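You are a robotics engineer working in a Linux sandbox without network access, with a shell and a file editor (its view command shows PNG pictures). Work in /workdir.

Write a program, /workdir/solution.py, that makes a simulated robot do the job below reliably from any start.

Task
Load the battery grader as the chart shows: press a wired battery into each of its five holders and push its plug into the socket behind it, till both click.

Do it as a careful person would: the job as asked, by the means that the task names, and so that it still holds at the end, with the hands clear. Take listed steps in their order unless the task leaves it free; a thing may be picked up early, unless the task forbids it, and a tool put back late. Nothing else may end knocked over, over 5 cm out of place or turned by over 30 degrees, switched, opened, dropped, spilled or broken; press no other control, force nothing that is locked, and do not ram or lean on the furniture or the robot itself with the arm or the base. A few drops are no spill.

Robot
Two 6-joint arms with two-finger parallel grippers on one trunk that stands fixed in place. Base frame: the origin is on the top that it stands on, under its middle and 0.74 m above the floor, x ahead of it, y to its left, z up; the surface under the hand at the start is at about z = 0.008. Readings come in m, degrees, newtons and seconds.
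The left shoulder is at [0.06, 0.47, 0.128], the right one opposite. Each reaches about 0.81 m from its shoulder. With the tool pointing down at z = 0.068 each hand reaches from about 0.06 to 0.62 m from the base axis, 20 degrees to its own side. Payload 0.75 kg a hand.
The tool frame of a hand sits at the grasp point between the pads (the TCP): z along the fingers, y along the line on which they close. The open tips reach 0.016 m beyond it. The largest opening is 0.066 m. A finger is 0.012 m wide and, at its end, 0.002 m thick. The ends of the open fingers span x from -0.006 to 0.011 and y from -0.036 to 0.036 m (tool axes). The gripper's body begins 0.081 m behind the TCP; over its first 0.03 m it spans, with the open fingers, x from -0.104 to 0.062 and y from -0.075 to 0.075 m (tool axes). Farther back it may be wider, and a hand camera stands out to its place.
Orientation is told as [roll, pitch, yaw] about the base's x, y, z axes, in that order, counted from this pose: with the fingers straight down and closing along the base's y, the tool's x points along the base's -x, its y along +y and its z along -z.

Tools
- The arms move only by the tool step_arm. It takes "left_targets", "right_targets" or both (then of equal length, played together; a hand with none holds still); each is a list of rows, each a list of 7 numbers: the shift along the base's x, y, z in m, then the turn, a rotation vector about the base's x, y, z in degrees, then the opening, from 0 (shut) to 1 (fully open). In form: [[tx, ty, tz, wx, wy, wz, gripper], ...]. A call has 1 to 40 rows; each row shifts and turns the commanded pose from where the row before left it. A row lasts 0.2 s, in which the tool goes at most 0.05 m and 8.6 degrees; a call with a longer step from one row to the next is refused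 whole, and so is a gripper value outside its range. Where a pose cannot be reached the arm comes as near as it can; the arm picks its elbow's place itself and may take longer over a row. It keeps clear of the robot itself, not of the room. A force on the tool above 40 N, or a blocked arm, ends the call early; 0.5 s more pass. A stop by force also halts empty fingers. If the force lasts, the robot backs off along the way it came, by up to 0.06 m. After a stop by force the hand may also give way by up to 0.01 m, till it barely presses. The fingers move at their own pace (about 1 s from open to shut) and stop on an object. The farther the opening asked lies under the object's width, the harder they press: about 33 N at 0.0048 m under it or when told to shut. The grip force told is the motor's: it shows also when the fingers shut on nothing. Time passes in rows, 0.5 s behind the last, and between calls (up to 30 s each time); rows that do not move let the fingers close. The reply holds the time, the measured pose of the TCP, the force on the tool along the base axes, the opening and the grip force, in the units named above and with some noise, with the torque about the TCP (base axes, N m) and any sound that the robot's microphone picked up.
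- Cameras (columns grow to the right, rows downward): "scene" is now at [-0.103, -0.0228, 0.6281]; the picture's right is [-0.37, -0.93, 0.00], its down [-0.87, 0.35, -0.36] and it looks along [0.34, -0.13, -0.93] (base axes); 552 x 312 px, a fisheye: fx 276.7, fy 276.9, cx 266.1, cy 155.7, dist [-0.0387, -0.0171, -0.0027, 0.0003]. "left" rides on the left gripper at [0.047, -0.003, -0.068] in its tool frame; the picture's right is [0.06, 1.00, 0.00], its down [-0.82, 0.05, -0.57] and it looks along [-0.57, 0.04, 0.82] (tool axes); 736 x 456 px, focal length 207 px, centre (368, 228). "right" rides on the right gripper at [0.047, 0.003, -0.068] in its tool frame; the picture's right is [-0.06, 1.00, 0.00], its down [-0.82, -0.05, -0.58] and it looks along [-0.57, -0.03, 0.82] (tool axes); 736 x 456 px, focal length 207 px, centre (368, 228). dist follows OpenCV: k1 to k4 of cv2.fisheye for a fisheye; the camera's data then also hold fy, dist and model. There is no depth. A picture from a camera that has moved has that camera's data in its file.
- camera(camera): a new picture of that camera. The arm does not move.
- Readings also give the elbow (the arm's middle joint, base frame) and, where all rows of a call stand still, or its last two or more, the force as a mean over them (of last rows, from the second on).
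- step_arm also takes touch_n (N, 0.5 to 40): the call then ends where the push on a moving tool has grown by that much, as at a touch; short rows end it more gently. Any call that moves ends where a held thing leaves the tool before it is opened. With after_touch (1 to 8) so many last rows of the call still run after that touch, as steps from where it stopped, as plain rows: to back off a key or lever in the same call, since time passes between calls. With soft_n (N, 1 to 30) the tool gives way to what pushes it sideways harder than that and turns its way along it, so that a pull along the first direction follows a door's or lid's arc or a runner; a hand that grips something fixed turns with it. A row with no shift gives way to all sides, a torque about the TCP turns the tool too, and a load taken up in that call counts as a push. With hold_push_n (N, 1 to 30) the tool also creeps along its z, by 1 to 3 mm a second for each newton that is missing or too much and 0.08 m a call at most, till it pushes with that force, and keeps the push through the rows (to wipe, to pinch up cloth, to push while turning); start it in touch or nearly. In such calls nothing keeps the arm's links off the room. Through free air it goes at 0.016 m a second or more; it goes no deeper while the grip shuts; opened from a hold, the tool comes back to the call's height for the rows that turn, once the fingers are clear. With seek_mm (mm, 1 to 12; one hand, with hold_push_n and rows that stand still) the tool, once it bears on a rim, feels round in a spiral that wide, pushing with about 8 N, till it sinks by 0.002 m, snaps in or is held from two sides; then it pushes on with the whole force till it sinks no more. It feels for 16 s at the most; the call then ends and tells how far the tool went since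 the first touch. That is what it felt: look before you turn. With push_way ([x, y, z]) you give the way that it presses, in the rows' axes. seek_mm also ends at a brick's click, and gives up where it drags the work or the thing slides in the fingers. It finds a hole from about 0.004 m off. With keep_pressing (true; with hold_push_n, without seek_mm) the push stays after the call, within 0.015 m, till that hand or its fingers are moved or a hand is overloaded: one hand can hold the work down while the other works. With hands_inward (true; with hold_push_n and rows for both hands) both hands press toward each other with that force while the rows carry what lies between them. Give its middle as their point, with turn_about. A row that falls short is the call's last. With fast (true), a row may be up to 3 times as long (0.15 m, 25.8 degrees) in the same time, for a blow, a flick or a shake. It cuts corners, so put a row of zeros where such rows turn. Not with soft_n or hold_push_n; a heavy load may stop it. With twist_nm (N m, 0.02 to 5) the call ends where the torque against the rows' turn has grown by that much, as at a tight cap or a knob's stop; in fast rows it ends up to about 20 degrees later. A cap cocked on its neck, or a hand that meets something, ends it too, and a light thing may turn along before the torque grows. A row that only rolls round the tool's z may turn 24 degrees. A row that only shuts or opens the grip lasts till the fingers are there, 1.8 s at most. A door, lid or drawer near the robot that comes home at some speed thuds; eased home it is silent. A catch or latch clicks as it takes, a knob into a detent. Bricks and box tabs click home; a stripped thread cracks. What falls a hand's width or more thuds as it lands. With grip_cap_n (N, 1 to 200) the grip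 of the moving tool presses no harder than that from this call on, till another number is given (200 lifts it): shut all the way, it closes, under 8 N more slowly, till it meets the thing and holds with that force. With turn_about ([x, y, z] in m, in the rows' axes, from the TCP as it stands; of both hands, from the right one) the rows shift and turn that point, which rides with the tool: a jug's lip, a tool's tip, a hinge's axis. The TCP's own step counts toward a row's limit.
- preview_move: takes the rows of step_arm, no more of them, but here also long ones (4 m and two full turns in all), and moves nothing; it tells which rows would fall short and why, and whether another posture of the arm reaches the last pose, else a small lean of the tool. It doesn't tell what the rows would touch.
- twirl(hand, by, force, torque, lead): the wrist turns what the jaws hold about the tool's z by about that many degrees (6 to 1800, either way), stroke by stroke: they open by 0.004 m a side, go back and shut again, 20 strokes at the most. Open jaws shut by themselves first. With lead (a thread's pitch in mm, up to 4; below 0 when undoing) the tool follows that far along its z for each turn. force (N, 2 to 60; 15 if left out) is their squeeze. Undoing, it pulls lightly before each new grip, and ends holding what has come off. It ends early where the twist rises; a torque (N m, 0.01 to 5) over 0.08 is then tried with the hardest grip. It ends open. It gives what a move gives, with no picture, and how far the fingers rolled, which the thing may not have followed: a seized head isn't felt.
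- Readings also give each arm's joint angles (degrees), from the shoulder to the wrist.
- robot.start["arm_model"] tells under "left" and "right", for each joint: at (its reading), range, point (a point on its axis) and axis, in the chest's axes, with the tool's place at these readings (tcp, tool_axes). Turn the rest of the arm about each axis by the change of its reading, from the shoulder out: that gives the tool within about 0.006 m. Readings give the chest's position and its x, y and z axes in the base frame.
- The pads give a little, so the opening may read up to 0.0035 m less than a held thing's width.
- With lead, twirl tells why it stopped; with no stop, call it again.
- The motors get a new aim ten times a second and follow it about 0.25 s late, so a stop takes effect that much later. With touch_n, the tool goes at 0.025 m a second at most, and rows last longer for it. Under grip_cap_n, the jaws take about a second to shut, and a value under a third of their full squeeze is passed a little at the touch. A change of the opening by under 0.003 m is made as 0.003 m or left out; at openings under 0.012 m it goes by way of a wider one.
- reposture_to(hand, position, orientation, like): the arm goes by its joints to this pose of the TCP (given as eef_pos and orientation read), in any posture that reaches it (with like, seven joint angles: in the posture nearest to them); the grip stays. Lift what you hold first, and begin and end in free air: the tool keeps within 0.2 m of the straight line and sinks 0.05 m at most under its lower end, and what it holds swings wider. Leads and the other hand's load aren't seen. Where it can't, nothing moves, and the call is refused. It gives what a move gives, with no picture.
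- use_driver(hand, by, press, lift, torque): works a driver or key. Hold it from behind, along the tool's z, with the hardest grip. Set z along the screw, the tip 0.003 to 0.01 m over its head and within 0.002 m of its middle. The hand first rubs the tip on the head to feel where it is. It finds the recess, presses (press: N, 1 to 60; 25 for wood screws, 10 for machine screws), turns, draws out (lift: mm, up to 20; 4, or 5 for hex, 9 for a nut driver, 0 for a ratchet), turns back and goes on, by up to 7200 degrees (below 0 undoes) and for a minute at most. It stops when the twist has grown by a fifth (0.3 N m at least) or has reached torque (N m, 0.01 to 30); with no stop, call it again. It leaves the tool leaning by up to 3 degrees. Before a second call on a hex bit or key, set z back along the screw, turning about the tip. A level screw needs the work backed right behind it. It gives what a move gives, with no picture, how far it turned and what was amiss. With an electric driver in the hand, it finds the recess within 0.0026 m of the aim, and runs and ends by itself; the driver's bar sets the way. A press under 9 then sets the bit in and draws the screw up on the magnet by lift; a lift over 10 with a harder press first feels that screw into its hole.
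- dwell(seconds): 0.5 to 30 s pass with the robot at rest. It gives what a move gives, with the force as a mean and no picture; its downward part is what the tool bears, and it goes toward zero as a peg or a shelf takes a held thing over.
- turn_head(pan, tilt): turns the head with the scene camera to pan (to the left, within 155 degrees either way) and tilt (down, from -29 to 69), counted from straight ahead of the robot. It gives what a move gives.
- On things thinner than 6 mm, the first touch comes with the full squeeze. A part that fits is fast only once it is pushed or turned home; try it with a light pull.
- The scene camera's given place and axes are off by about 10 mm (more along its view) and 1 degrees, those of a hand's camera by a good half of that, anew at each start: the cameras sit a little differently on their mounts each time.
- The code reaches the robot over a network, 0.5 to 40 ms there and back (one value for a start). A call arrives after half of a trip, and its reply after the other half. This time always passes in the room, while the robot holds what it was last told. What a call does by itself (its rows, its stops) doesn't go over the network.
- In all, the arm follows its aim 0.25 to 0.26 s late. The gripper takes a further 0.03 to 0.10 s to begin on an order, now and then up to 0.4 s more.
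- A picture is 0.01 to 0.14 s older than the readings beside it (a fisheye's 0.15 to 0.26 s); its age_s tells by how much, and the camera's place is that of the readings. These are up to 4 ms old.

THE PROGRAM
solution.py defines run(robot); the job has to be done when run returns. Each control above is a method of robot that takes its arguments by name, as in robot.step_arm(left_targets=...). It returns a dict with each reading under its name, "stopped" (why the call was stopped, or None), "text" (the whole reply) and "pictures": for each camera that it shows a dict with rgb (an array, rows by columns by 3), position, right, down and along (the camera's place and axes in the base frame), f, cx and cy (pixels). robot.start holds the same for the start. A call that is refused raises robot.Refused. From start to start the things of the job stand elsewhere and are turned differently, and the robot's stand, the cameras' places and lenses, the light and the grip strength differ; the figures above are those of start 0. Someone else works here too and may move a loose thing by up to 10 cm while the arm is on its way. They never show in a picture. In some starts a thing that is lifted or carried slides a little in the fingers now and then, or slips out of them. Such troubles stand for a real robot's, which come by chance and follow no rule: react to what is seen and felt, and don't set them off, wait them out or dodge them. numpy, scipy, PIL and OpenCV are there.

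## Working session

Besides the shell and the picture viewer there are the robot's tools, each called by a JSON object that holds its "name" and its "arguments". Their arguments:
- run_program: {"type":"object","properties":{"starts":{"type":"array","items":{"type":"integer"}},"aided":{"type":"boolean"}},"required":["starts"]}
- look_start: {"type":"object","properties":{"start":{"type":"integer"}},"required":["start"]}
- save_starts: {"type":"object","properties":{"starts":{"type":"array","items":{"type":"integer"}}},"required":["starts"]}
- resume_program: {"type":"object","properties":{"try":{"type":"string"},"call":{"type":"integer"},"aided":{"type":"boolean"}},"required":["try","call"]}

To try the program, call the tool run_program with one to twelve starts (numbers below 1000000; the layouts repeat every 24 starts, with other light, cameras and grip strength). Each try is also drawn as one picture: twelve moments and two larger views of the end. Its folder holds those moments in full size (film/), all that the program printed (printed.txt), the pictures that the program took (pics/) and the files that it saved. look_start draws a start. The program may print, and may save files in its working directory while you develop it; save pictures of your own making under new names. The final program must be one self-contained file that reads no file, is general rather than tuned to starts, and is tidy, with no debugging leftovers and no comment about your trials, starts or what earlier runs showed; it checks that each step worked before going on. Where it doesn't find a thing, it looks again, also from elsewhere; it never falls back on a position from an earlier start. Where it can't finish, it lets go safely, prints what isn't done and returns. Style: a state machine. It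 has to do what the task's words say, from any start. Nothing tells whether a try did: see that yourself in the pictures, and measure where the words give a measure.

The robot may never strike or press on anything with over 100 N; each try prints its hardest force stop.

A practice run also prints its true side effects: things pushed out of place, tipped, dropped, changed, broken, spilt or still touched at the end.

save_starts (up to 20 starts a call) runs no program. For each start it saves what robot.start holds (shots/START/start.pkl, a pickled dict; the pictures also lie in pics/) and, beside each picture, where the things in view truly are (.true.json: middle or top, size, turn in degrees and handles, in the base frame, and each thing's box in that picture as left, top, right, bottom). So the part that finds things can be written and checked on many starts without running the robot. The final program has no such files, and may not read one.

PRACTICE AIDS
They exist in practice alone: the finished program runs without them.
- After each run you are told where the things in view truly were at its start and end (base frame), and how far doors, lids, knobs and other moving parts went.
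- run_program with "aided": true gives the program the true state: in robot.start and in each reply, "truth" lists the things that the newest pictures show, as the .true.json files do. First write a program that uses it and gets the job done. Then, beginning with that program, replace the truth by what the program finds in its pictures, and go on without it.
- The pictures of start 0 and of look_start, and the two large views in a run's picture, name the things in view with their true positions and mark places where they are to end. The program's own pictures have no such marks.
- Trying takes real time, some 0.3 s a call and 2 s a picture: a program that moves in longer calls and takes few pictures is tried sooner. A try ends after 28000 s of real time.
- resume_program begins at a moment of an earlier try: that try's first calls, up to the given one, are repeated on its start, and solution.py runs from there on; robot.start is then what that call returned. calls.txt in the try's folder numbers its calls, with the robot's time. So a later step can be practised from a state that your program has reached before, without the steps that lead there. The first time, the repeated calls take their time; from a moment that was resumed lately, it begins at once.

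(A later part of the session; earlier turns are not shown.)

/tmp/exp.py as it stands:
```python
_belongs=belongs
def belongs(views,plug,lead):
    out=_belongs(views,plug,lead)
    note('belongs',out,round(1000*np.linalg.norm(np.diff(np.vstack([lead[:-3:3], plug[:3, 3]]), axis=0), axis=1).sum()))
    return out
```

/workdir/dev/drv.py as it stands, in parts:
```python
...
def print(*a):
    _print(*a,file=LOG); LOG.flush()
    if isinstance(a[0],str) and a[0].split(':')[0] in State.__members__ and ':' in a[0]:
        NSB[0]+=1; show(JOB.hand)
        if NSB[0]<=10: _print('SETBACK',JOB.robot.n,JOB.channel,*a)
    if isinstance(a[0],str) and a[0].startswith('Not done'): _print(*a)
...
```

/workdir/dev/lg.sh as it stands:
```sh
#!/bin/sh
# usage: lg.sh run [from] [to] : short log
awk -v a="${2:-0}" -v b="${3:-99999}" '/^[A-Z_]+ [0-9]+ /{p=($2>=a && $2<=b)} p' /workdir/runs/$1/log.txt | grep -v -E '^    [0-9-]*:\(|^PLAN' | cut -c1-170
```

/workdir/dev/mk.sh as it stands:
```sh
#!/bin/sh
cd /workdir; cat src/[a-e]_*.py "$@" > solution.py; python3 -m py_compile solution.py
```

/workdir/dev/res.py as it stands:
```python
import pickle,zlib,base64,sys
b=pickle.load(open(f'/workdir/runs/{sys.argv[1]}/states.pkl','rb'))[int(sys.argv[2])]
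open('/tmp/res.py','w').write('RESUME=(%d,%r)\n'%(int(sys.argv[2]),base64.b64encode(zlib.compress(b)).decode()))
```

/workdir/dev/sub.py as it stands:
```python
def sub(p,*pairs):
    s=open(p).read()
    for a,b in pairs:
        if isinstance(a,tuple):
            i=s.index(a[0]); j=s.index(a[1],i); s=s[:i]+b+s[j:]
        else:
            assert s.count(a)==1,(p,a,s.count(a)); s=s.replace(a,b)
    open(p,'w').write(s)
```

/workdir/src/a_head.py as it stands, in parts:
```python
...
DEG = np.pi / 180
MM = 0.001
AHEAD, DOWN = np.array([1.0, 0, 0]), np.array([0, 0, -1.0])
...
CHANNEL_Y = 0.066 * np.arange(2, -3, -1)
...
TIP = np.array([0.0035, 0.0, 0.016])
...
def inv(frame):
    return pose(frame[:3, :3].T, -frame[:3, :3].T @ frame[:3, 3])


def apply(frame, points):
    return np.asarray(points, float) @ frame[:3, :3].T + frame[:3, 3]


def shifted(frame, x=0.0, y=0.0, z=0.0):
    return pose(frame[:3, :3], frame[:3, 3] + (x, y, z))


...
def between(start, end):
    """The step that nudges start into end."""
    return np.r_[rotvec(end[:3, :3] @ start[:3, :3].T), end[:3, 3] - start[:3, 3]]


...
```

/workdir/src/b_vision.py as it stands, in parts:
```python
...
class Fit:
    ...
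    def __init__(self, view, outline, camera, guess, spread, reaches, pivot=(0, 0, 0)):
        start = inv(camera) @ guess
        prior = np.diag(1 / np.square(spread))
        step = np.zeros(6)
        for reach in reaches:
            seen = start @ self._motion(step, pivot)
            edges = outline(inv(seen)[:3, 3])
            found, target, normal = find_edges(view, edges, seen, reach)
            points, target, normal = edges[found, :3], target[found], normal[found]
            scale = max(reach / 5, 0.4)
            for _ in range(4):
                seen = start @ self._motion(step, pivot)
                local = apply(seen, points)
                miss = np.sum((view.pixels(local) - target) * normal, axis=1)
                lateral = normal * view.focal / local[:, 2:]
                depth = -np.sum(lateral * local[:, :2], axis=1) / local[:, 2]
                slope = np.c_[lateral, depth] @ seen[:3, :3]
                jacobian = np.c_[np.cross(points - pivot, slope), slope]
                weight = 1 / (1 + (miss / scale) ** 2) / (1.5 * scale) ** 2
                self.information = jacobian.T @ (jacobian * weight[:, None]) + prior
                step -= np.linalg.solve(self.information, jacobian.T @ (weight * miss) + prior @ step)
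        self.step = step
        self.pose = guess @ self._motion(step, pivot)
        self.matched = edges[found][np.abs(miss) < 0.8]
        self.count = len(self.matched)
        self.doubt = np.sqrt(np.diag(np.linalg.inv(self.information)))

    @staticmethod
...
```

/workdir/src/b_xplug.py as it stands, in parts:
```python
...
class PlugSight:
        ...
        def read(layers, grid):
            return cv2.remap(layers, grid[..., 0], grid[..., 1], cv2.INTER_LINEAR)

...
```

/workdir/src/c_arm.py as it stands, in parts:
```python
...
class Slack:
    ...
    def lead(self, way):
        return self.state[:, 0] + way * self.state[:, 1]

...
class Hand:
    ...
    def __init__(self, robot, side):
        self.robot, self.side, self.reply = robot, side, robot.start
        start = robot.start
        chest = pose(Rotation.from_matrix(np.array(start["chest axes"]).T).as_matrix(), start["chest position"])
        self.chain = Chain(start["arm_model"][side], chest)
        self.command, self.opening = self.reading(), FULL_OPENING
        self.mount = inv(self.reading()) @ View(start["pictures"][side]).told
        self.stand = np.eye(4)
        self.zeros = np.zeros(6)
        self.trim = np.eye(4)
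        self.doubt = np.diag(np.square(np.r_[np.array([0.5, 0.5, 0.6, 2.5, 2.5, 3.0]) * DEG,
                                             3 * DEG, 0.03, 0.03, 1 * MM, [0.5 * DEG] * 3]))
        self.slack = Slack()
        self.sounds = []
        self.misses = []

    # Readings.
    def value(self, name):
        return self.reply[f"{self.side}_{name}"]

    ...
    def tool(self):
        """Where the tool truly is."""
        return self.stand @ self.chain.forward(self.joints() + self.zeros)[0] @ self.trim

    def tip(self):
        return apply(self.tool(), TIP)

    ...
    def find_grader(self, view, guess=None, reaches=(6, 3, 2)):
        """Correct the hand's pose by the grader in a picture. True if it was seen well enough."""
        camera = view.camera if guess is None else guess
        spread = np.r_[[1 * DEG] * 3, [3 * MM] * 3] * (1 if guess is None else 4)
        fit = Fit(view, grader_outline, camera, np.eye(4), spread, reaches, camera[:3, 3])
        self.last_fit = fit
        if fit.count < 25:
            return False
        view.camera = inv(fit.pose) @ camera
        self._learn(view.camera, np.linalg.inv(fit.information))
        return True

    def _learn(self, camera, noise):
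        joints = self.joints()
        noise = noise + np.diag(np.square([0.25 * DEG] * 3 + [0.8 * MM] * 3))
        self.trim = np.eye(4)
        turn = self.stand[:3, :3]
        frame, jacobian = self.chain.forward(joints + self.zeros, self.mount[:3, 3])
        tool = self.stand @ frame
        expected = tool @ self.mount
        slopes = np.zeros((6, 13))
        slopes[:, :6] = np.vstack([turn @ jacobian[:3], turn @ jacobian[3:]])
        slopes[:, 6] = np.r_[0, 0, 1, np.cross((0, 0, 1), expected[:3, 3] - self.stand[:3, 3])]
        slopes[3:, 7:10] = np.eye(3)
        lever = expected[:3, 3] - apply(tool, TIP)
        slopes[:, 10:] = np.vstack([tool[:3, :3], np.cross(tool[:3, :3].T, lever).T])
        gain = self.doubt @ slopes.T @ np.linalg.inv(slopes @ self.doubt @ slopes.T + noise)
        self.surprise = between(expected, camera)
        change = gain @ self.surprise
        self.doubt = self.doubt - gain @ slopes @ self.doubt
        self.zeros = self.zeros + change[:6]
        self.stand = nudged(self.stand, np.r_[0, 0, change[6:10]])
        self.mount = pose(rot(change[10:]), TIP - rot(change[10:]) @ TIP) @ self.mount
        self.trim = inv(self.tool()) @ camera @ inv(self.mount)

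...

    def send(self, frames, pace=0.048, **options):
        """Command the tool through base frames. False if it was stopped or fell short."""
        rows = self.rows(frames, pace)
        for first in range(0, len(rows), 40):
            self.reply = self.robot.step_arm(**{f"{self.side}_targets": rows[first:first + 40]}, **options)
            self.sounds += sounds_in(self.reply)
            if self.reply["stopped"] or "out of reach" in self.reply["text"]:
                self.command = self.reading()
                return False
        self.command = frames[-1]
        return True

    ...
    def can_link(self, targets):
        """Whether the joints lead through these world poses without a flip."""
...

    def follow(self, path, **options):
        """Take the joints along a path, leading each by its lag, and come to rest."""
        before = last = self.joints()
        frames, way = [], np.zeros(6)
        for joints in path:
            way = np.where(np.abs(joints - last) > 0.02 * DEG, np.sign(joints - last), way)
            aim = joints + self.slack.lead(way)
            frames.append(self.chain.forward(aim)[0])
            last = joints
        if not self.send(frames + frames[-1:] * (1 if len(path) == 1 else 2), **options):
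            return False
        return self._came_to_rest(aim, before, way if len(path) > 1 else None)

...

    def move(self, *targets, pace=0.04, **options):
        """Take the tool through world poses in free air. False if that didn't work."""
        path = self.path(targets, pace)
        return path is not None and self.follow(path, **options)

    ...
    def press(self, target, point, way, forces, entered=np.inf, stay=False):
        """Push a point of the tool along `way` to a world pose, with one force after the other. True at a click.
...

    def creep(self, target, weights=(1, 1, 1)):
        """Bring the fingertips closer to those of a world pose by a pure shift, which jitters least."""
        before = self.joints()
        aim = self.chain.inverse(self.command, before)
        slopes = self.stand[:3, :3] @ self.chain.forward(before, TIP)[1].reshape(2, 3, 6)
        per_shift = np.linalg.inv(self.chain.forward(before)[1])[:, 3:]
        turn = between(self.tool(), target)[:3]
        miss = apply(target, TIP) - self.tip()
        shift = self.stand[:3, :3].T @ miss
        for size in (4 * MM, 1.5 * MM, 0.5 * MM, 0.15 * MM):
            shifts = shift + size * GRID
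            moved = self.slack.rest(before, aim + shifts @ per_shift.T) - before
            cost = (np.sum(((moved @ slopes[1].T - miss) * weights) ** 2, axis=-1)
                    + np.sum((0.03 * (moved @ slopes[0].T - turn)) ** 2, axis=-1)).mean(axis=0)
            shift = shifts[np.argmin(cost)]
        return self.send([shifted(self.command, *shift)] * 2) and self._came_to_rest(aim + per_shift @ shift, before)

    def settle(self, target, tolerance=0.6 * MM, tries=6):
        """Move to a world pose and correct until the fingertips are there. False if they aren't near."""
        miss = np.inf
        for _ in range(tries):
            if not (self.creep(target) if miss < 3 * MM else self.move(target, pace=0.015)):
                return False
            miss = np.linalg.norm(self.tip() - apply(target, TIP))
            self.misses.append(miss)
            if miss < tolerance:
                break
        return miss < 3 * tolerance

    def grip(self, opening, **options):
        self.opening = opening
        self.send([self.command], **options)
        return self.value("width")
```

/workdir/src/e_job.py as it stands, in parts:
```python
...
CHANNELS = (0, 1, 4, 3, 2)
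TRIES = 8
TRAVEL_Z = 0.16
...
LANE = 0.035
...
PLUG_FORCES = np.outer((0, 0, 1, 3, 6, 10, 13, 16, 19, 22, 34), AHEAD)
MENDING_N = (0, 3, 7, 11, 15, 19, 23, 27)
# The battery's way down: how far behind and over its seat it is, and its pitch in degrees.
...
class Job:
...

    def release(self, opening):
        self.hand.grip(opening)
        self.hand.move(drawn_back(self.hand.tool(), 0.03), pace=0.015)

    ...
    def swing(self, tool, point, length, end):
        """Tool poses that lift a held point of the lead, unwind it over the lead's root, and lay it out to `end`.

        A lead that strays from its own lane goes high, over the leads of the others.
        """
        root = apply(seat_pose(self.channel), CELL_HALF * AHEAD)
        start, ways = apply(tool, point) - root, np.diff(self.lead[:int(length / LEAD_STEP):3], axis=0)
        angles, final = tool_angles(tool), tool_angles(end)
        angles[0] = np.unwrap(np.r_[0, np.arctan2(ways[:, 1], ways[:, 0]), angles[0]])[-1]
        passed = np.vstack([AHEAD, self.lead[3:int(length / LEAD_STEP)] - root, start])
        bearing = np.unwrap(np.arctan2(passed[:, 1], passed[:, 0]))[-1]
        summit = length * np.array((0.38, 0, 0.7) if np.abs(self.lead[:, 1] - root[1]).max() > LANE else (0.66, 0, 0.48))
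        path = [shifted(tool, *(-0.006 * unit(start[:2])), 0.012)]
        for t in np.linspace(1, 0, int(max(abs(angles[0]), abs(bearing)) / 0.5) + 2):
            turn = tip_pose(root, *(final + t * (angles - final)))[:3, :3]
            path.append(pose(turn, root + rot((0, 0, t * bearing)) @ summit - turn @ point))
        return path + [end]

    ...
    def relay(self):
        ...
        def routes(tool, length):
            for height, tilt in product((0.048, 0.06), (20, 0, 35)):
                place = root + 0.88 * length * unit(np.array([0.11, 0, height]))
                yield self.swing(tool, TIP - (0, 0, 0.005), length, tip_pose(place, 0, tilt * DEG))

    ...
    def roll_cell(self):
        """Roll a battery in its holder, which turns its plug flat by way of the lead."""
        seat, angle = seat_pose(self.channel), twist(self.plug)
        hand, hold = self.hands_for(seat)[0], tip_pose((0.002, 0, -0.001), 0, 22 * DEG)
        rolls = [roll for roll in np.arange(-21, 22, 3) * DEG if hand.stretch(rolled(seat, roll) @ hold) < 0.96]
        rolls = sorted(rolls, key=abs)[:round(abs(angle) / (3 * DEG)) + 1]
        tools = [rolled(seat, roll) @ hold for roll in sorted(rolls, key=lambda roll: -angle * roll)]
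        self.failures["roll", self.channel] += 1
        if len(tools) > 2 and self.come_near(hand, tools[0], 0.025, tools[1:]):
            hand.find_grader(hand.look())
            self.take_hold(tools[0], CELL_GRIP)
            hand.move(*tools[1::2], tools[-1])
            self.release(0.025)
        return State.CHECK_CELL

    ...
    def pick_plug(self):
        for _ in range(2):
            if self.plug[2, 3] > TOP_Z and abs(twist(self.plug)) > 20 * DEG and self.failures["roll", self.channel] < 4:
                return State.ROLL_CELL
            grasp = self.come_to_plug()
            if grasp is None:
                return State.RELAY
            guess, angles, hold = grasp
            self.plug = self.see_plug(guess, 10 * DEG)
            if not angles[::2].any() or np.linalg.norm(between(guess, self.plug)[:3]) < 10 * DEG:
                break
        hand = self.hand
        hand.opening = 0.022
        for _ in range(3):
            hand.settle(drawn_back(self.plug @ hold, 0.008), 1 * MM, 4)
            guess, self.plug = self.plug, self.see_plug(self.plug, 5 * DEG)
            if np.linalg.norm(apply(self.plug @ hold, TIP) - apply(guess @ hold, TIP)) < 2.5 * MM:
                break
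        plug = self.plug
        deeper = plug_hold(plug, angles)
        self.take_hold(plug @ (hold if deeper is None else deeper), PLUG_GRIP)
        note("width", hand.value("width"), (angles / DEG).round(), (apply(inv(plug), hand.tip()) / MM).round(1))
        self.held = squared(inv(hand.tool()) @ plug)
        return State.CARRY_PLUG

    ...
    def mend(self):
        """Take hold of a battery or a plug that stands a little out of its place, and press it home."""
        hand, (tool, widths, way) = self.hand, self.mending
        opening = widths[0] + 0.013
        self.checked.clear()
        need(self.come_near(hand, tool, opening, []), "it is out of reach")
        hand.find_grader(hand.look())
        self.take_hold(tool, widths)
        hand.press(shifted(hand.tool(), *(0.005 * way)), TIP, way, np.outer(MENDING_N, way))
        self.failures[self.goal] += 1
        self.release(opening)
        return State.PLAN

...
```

View /tmp/m.png

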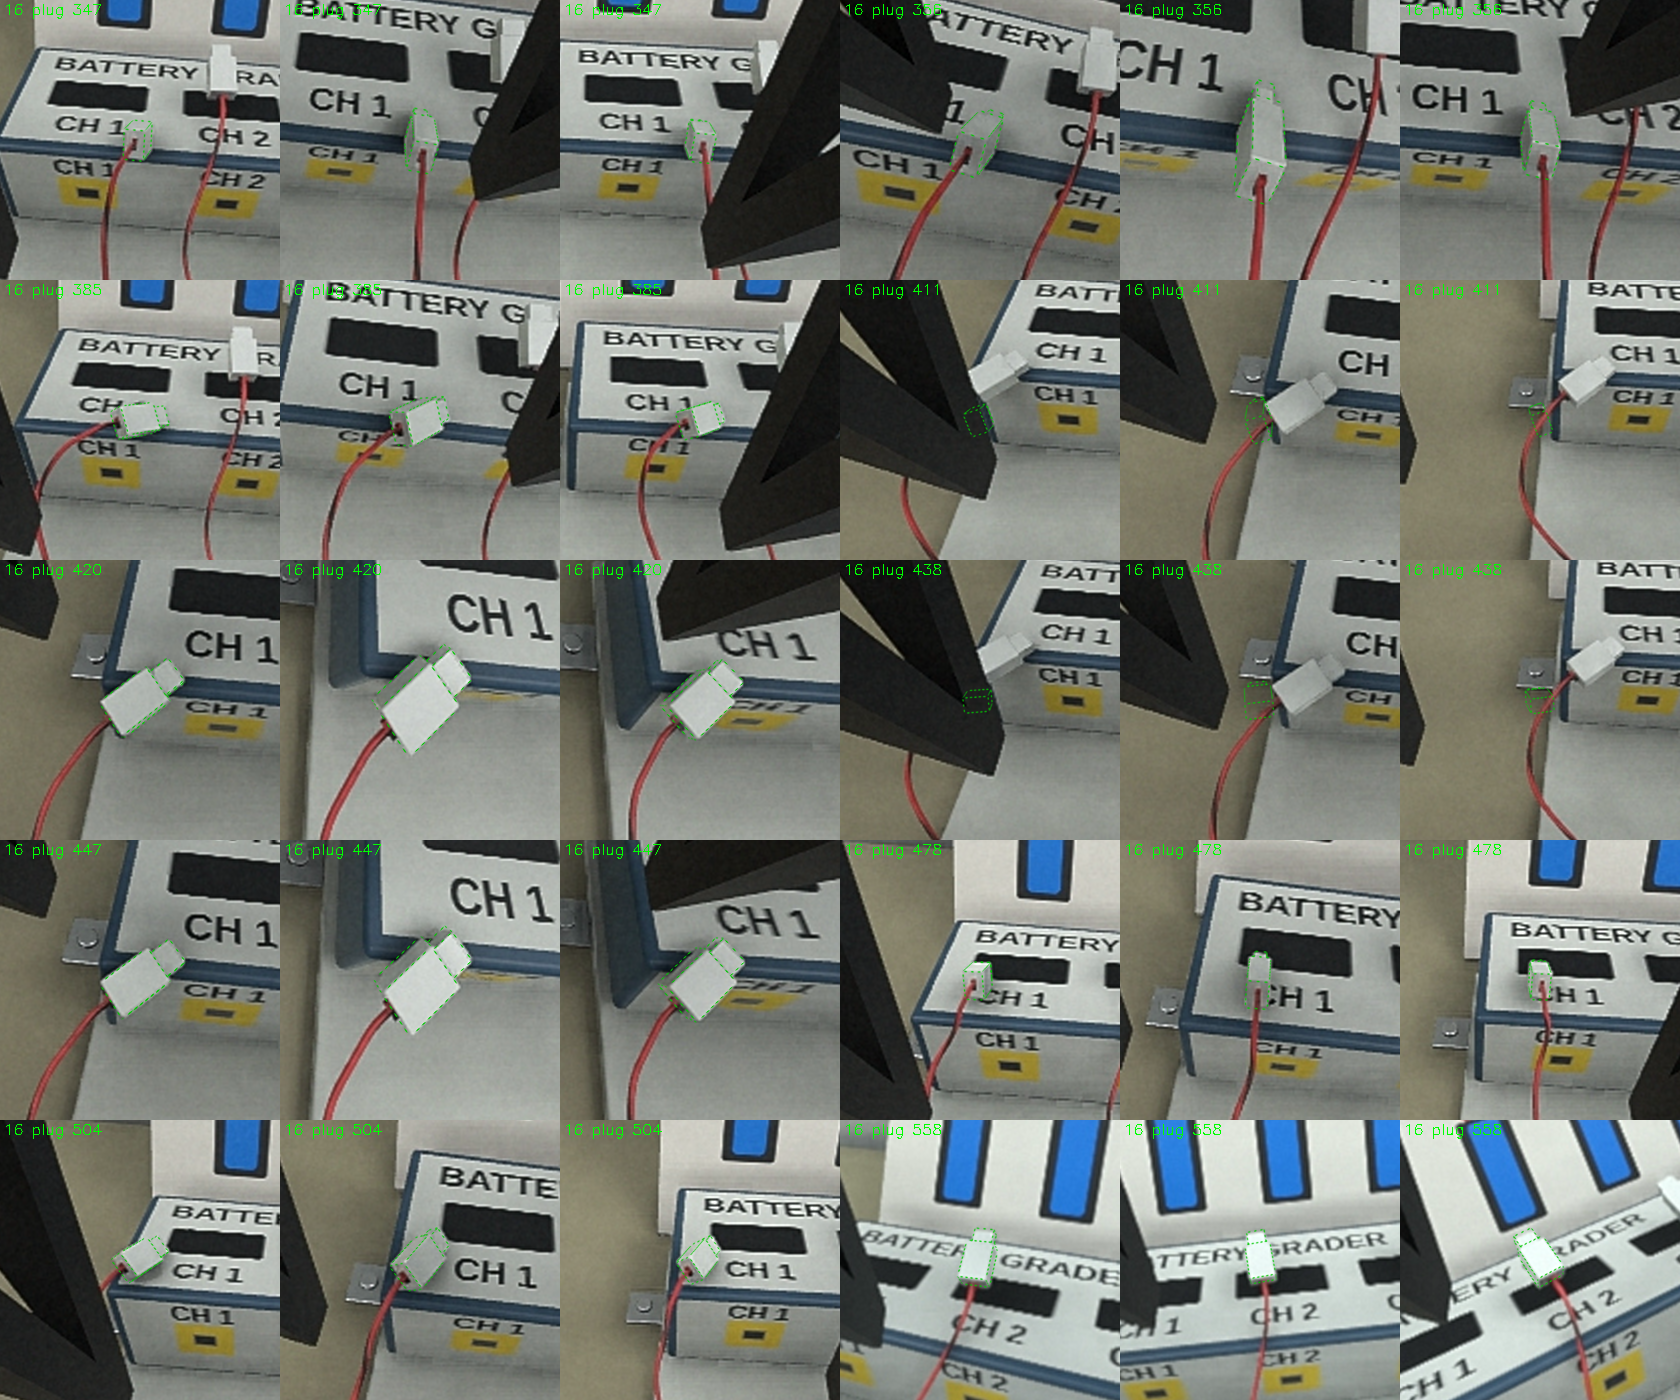

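```bash
cd /workdir; awk '/^[A-Z_]+ [0-9]+ /{p=($2>=504 && $2<=548)} p' runs/055_start16/log.txt | cut -c1-250; dev/lg.sh 055_start16 820 940 | grep -v -E "^    (belongs True|held|touch)|^TOUCH_PANEL |^CARRY|^PUSH" | cut -c1-130 | head -24
```

```text
PICK_PLUG 504 left 0
ROLL_CELL 504 left 0
CHECK_CELL 514 left 0
    seat [ 1.2 -0.   2.6] [ 0.  -1.7 -0. ] [58, 58] 3.6
MEND 521 left 0
    0:(0.0 -0.0 5.0|-0) 3:(0.0 -0.0 5.0|1) 7:(-0.1 -0.0 4.9|8) 11:(-0.3 -0.1 3.4|11) 15:(-0.2 -0.1 2.6|17) 19:(-0.1 -0.0 2.5|19) 23:(-0.2 -0.0 2.4|28) 27:(-0.2 -0.0 2.4|28)
PLAN 541 left 0
CHECK_CELL 541 left 0
    seat [-0.2  0.1  0.6] [0.1 2.4 0. ] [50, 52] 2.0
   [841] ['heard: snap']
CHECK_CELL 845 right 2
    seat [ 1.1 -0.1  0.4] [0.  0.5 0. ] [52, 55] 0.7
FIND_PLUG 853 left 0
    lead 3 0.54 1 [ 0.13   0.08  -0.023]
    plug 3 [125.3 210.4   2.8] [-12.  -1.   0.] 64
PICK_PLUG 862 left 0
    pregrasp [124.3 209.    5.1] [-8.4  7.   0.5] 58
    pregrasp [123.9 208.9   5.1] [-9.4  6.7 -2.1] 43
    width 0.011 [ 0. 30.  0.] [ 6.8  5.  -1.6]
   [917] ['heard: snap']
CHECK_CELL 921 left 0
    seat [ 1.4 -0.1  0.3] [-0.   1.2 -0. ] [53, 53] 1.0
CHECK_PLUG 928 left 0
    gap 1.5 74 [np.float64(1.5), np.float64(0.5)]
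CHECK_CELL 934 left 0
    seat [-0.8  0.   1.1] [0.  1.6 0. ] [51, 54] 2.0
```

```bash
cd /workdir; cat > /tmp/ed.py <<'EOF'
exec(open('/workdir/dev/sub.py').read())
sub('/workdir/src/e_job.py',
('''        A lead that strays from its own lane goes high, over the leads of the others.
''','''        A lead that strays into the lanes of others goes high, over their leads.
'''),
('''        summit = length * np.array((0.38, 0, 0.7) if np.abs(self.lead[:, 1] - root[1]).max() > LANE else (0.66, 0, 0.48))
''','''        strays = np.abs(np.clip(self.lead[:, 1], CHANNEL_Y[-1], CHANNEL_Y[0]) - root[1]).max() > LANE
        summit = length * np.array((0.38, 0, 0.7) if strays else (0.7, 0, 0.46))
'''),
('''root + 0.88 * length''','''root + 0.91 * length'''),
('''            hand.move(*tools[1::2], tools[-1])
''','''            hand.move(*tools[1::2], tools[-1])
            self.press_home(DOWN)
'''),
('''        hand.press(shifted(hand.tool(), *(0.005 * way)), TIP, way, np.outer(MENDING_N, way))
''','''        self.press_home(way)
'''),
('''    def release(self, opening):''','''    def press_home(self, way):
        self.hand.press(shifted(self.hand.tool(), *(0.005 * way)), TIP, way, np.outer(HOMING_N, way))

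    def release(self, opening):'''),
('MENDING_N =','HOMING_N ='),
('TRIES = 8','TRIES = 10'),
('''self.failures["roll", self.channel] < 4''','''self.failures["roll", self.channel] < 6'''),
)
EOF
python3 /tmp/ed.py; python3 dev/res.py 053_start20 422; dev/mk.sh dev/x_dev.py dev/drv.py /tmp/res.py /tmp/exp.py
```

```text
(no output)
```

{"name": "resume_program", "arguments": {"try": "053_start20", "call": 422}}

```text
start 20: the program ran to its end; ended at 1010 s after 434 calls; force stops 0; side effects: none; picture: runs/056_start20/film.png
truly, at the start (base frame, m): red battery lead middle [0.405, 0.294, 0.003]; wired battery middle [0.306, 0.309, 0.009], turned -103.0 degrees; white lead plug middle [0.481, 0.27, 0.004], turned -103.0 degrees; red battery lead middle [0.202, 0.114, 0.003]; wired battery middle [0.102, 0.12, 0.009], turned -88.0 degrees; white lead plug middle [0.281, 0.126, 0.004], turned -88.0 degrees; red battery lead middle [0.298, 0.242, 0.003]; wired battery middle [0.23, 0.239, 0.009], turned -120.0 degrees; white lead plug middle [0.36, 0.238, 0.004], turned -86.0 degrees; red battery lead middle [0.348, -0.39, 0.003]; wired battery middle [0.251, -0.367, 0.009], turned -98.0 degrees; white lead plug middle [0.428, -0.392, 0.004], turned -98.0 degrees; red battery lead middle [0.28, -0.382, 0.008]; wired battery middle [0.186, -0.386, 0.009], turned -122.0 degrees; white lead plug middle [0.359, -0.357, 0.004], turned -89.0 degrees; loading chart middle [0.614, -0.073, 0.133], turned -89.0 degrees
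truly, at the end (base frame, m): red battery lead middle [0.352, 0.003, 0.021]; wired battery middle [0.281, -0.014, 0.021], turned -90.0 degrees; white lead plug middle [0.4, -0.014, 0.034], turned -90.0 degrees; red battery lead middle [0.353, -0.096, 0.021]; wired battery middle [0.279, -0.08, 0.021], turned -90.0 degrees; white lead plug middle [0.4, -0.08, 0.034], turned -91.0 degrees; red battery lead middle [0.348, 0.071, 0.026]; wired battery middle [0.278, 0.052, 0.021], turned -90.0 degrees; white lead plug middle [0.4, 0.052, 0.034], turned -90.0 degrees; red battery lead middle [0.352, -0.164, 0.024]; wired battery middle [0.281, -0.146, 0.021], turned -90.0 degrees; white lead plug middle [0.4, -0.146, 0.034], turned -90.0 degrees; red battery lead middle [0.35, -0.2, 0.024]; wired battery middle [0.279, -0.212, 0.021], turned -90.0 degrees; white lead plug middle [0.4, -0.212, 0.034], turned -90.0 degrees; lanyard box middle [0.65, 0.66, 0.038], turned -92.0 degrees
SETBACK 701 2 PICK_PLUG: the fingers do not get around it
seated [0, 1, 2, 3, 4] plugged {0, 1, 2, 3, 4}
```

```bash
cd /workdir; python3 dev/res.py 053_start23 298; dev/mk.sh dev/x_dev.py dev/drv.py /tmp/res.py /tmp/exp.py
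```

```text
(no output)
```

{"name": "resume_program", "arguments": {"try": "053_start23", "call": 298}}

```text
start 23: the program ran to its end; ended at 999 s after 565 calls; force stops 0; side effects: none; picture: runs/057_start23/film.png
truly, at the start (base frame, m): red battery lead middle [0.483, 0.322, 0.003]; wired battery middle [0.385, 0.34, 0.009], turned -104.0 degrees; red battery lead middle [0.418, 0.192, 0.004]; wired battery middle [0.321, 0.219, 0.009], turned -110.0 degrees; white lead plug middle [0.489, 0.157, 0.004], turned -110.0 degrees; red battery lead middle [0.471, 0.211, 0.003]; wired battery middle [0.387, 0.156, 0.009], turned -62.0 degrees; white lead plug middle [0.545, 0.241, 0.004], turned -62.0 degrees; red battery lead middle [0.294, -0.285, 0.003]; wired battery middle [0.197, -0.261, 0.009], turned -99.0 degrees; white lead plug middle [0.374, -0.289, 0.004], turned -99.0 degrees; red battery lead middle [0.364, -0.428, 0.003]; wired battery middle [0.264, -0.433, 0.009], turned -92.0 degrees; white lead plug middle [0.444, -0.441, 0.004], turned -92.0 degrees; loading chart middle [0.655, -0.091, 0.133], turned -89.0 degrees
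truly, at the end (base frame, m): red battery lead middle [0.402, 0.002, 0.021]; wired battery middle [0.331, -0.014, 0.021], turned -90.0 degrees; white lead plug middle [0.45, -0.014, 0.034], turned -90.0 degrees; red battery lead middle [0.4, 0.068, 0.031]; wired battery middle [0.331, 0.052, 0.022], turned -90.0 degrees; white lead plug middle [0.45, 0.052, 0.034], turned -90.0 degrees; red battery lead middle [0.401, -0.062, 0.023]; wired battery middle [0.331, -0.08, 0.022], turned -90.0 degrees; white lead plug middle [0.45, -0.08, 0.034], turned -90.0 degrees; red battery lead middle [0.401, -0.164, 0.022]; wired battery middle [0.33, -0.146, 0.021], turned -90.0 degrees; white lead plug middle [0.45, -0.146, 0.034], turned -90.0 degrees; red battery lead middle [0.405, -0.197, 0.022]; wired battery middle [0.33, -0.212, 0.021], turned -90.0 degrees; white lead plug middle [0.45, -0.212, 0.034], turned -90.0 degrees
SETBACK 353 0 PICK_PLUG: the fingers do not get around it
seated [0, 1, 2, 3, 4] plugged {0, 1, 2, 3, 4}
```

```bash
cd /workdir; dev/lg.sh 056_start20 670 725 | grep -v -E "^    (seat|lead|belongs True|held|touch)|^CHECK_CELL|^TOUCH_PANEL |^CARRY|^PUSH" | cut -c1-130; dev/lg.sh 057_start23 298 480 | grep -v -E "^    (lead|belongs True|held|touch)|^CHECK_CELL|^TOUCH_PANEL |^CARRY|^PUSH" | cut -c1-130; cat runs/05[3-7]*/log.txt | grep "^    width" | awk -F'[][]' '{print $4}' | python3 -c "
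import sys,numpy as np
A=np.array([list(map(float,l.split())) for l in sys.stdin]); print(len(A),np.percentile(A,[0,5,25,50,75,95,100],axis=0).round(1).T)"; cat runs/05[5-7]*/log.txt | grep gap | cut -c1-20 | tr '\n' ' '
```

```text
PICK_PLUG 687 right 2
    pregrasp [152.4  -6.5  75.8] [ -8.9 -27.   -7.9] 47
    pregrasp [152.1  -6.8  75.4] [ -9.6 -18.8 -10.8] 40
PICK_PLUG: the fingers do not get around it
    right tip [161.5 -10.6  69. ] rot [-15.9 -47.6  -6.9] F [ 1.7  3.7 -0.4] w 0.0221 g 0.0 n 701
FIND_PLUG 711 right 2
    plug 3 [154.3  -7.4  76.8] [ -0.1 -35.2  -3.1] 23
    plug 6 [151.5  -6.6  76.8] [ -3.6 -15.8 -12.3] 93
    seat [0.  0.1 1.1] [-0.   1.6 -0. ] [53, 52] 2.0
FIND_PLUG 305 left 0
    plug 3 [159.8 142.5  69.2] [  9.  -20.   55.5] 55
PICK_PLUG 314 left 0
ROLL_CELL 314 left 0
    seat [ 0.5 -0.   1.1] [-0.   1.4 -0. ] [53, 54] 1.8
FIND_PLUG 339 left 0
    plug 3 [158.5 139.8  70.6] [  8.5 -13.9  16.3] 58
PICK_PLUG 348 left 0
    pregrasp [157.6 139.8  69.5] [14.5  0.  14.9] 37
    pregrasp [158.3 139.9  69.3] [16.5 -0.3 15.1] 40
PICK_PLUG: the fingers do not get around it
    left tip [155.4 137.   83.1] rot [ 20.5 -43.    5.9] F [-1.8  3.2 -0.2] w 0.0296 g 0.0 n 353
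    seat [0.7 0.  0.8] [-0.   1.4 -0. ] [51, 54] 1.6
FIND_PLUG 363 left 0
    plug 3 [158.8 140.1  70.1] [  7.7 -15.1  16.6] 48
    plug 6 [157.5 139.9  69.2] [  7.5 -16.   18.7] 175
PICK_PLUG 381 left 0
    pregrasp [157.7 139.8  69.6] [  7.8 -16.1  12.6] 33
    pregrasp [157.9 140.   70.1] [  8.  -14.9  12.4] 46
    width 0.0109 [-15.  30.   0.] [ 7.7  0.3 -5.6]
   [430] ['heard: snap']
    seat [0.7 0.  1. ] [0.  2.4 0. ] [50, 52] 2.4
FIND_PLUG 442 right 1
    plug 3 [153.1  74.8  76.9] [  3.7 -26.9   1.5] 49
    plug 6 [150.8  74.4  76.6] [  2.4 -32.   -1.4] 134
PICK_PLUG 461 right 1
    pregrasp [150.   74.3  77.8] [  2.2 -23.4   0.6] 50
    pregrasp [150.2  74.7  77.8] [  3.9 -25.7   1. ] 48
    width 0.0109 [ 0. 30.  0.] [ 9.5 -0.9 -3.8]
63 [[ 6.4  7.2  8.5  8.9  9.5 10.1 11.4]
 [-1.6 -1.  -0.4 -0.1  0.6  1.5  5. ]
 [-5.9 -5.7 -4.9 -4.6 -3.9 -1.8  1.2]]
    gap 1.5 74 [np.f     gap 1.5 67 [np.f     gap 1.5 81 [np.f     gap 0.5 84 [np.f     gap 0.5 94 [np.f     gap 0.5 83 [np.f     gap 2.0 65 [np.f     gap 1.0 69 [np.f     gap 0.5 70 [np.f     gap 0.5 74 [np.f     gap 1.5 66 [np.f     gap 2.0 53 [np.f     gap 2.0 78 [np.f     gap 1.0 83 [np.f     gap 0.5 85 [np.f 
```

```bash
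cd /workdir; cat > /tmp/ed.py <<'EOF'
exec(open('/workdir/dev/sub.py').read())
sub('/workdir/src/e_job.py',
('''            if not angles[::2].any() or np.linalg.norm(between(guess, self.plug)[:3]) < 10 * DEG:
                break
''','''            askew = angles[::2].any() and np.linalg.norm(between(guess, self.plug)[:3]) > 10 * DEG
            if not askew and self.hand.can_link([self.plug @ hold]):
                break
'''))
sub('/workdir/src/c_arm.py',(('    def settle(self','    def grip(self'),'''    def settle(self, target, tolerance, tries):
        """Move to a world pose and correct until the fingertips are there. False if they aren't near."""
        miss = np.inf
        for enough in [tolerance] * (tries - 1) + [2 * tolerance] * 3:
            if not (self.creep(target) if miss < 3 * MM else self.move(target, pace=0.015)):
                return False
            miss = np.linalg.norm(self.tip() - apply(target, TIP))
            if miss < enough:
                break
        return miss < 3 * tolerance

'''),('''        self.misses = []
''',''),('''        self.last_fit = fit
''',''),('''        self.surprise = between(expected, camera)
        change = gain @ self.surprise
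''','''        change = gain @ between(expected, camera)
'''),('''    def creep(self, target, weights=(1, 1, 1)):''','''    def creep(self, target):'''),
('''np.sum(((moved @ slopes[1].T - miss) * weights) ** 2, axis=-1)''','''np.sum((moved @ slopes[1].T - miss) ** 2, axis=-1)'''),
(('    def grip(self','''        return self.value("width")'''),'''    def grip(self, opening):
        self.opening = opening
        self.send([self.command])
@@'''),('''@@        return self.value("width")
''',''),
('pace=0.048, **options):','pace=0.048):'),('first + 40]}, **options)','first + 40]})'),('def follow(self, path, **options):','def follow(self, path):'),
('else 2), **options):','else 2)):'),('pace=0.04, **options):','pace=0.04):'),('self.follow(path, **options)','self.follow(path)'))
sub('/workdir/src/b_vision.py',('''        self.doubt = np.sqrt(np.diag(np.linalg.inv(self.information)))
''',''))
EOF
python3 /tmp/ed.py; grep -n "options\|\.doubt\|settle(" src/e_job.py src/b*.py; dev/mk.sh dev/x_dev.py dev/drv.py /tmp/exp.py; cp /tmp/exp.py dev/exp_belongs.py
```

```text
src/e_job.py:176:                    need(hand.settle(drawn_back(tool, 0.005), 1.5 * MM, 4), "the fingers do not get to the lead")
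src/e_job.py:188:        self.hand.settle(tool, 1 * MM, 4)
src/e_job.py:474:            hand.settle(shifted(cell @ hold, z=0.02), 1.5 * MM, 3)
src/e_job.py:644:            hand.settle(drawn_back(self.plug @ hold, 0.008), 1 * MM, 4)
src/e_job.py:658:        need(hand.move(*over, pace=0.012) and hand.settle(over[-1], 4 * MM, 3) and hand.move(front, pace=0.012),
src/e_job.py:752:            hand.settle(place, 1.5 * MM, 3)
src/e_job.py:758:            hand.settle(way[-1], 3 * MM, 2)
```

{"name": "run_program", "arguments": {"starts": [34]}}

```text
start 34: the program ran to its end; ended at 787 s after 759 calls; force stops 0; side effects: none; picture: runs/058_start34/film.png
truly, at the start (base frame, m): red battery lead middle [0.269, 0.367, 0.003]; wired battery middle [0.169, 0.367, 0.009], turned -94.0 degrees; white lead plug middle [0.348, 0.356, 0.004], turned -94.0 degrees; red battery lead middle [0.274, 0.175, 0.003]; wired battery middle [0.174, 0.182, 0.009], turned -89.0 degrees; white lead plug middle [0.353, 0.186, 0.004], turned -89.0 degrees; red battery lead middle [0.374, 0.22, 0.003]; wired battery middle [0.275, 0.234, 0.009], turned -103.0 degrees; white lead plug middle [0.45, 0.195, 0.004], turned -103.0 degrees; red battery lead middle [0.409, -0.334, 0.006]; wired battery middle [0.311, -0.296, 0.009], turned -114.0 degrees; red battery lead middle [0.476, -0.387, 0.003]; wired battery middle [0.376, -0.395, 0.009], turned -90.0 degrees; loading chart middle [0.658, 0.003, 0.133], turned -91.0 degrees
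truly, at the end (base frame, m): red battery lead middle [0.401, 0.118, 0.021]; wired battery middle [0.329, 0.102, 0.021], turned -90.0 degrees; white lead plug middle [0.45, 0.102, 0.034], turned -89.0 degrees; red battery lead middle [0.405, -0.044, 0.021]; wired battery middle [0.331, -0.03, 0.021], turned -90.0 degrees; white lead plug middle [0.449, -0.03, 0.034], turned -91.0 degrees; red battery lead middle [0.401, 0.053, 0.021]; wired battery middle [0.33, 0.036, 0.021], turned -90.0 degrees; white lead plug middle [0.45, 0.036, 0.034], turned -90.0 degrees; red battery lead middle [0.406, -0.096, 0.025]; wired battery middle [0.331, -0.096, 0.021], turned -90.0 degrees; white lead plug middle [0.45, -0.096, 0.034], turned -90.0 degrees; red battery lead middle [0.406, -0.148, 0.021]; wired battery middle [0.331, -0.162, 0.021], turned -90.0 degrees; white lead plug middle [0.45, -0.162, 0.034], turned -90.0 degrees
seated [0, 1, 2, 3, 4] plugged {0, 1, 2, 3, 4}
```

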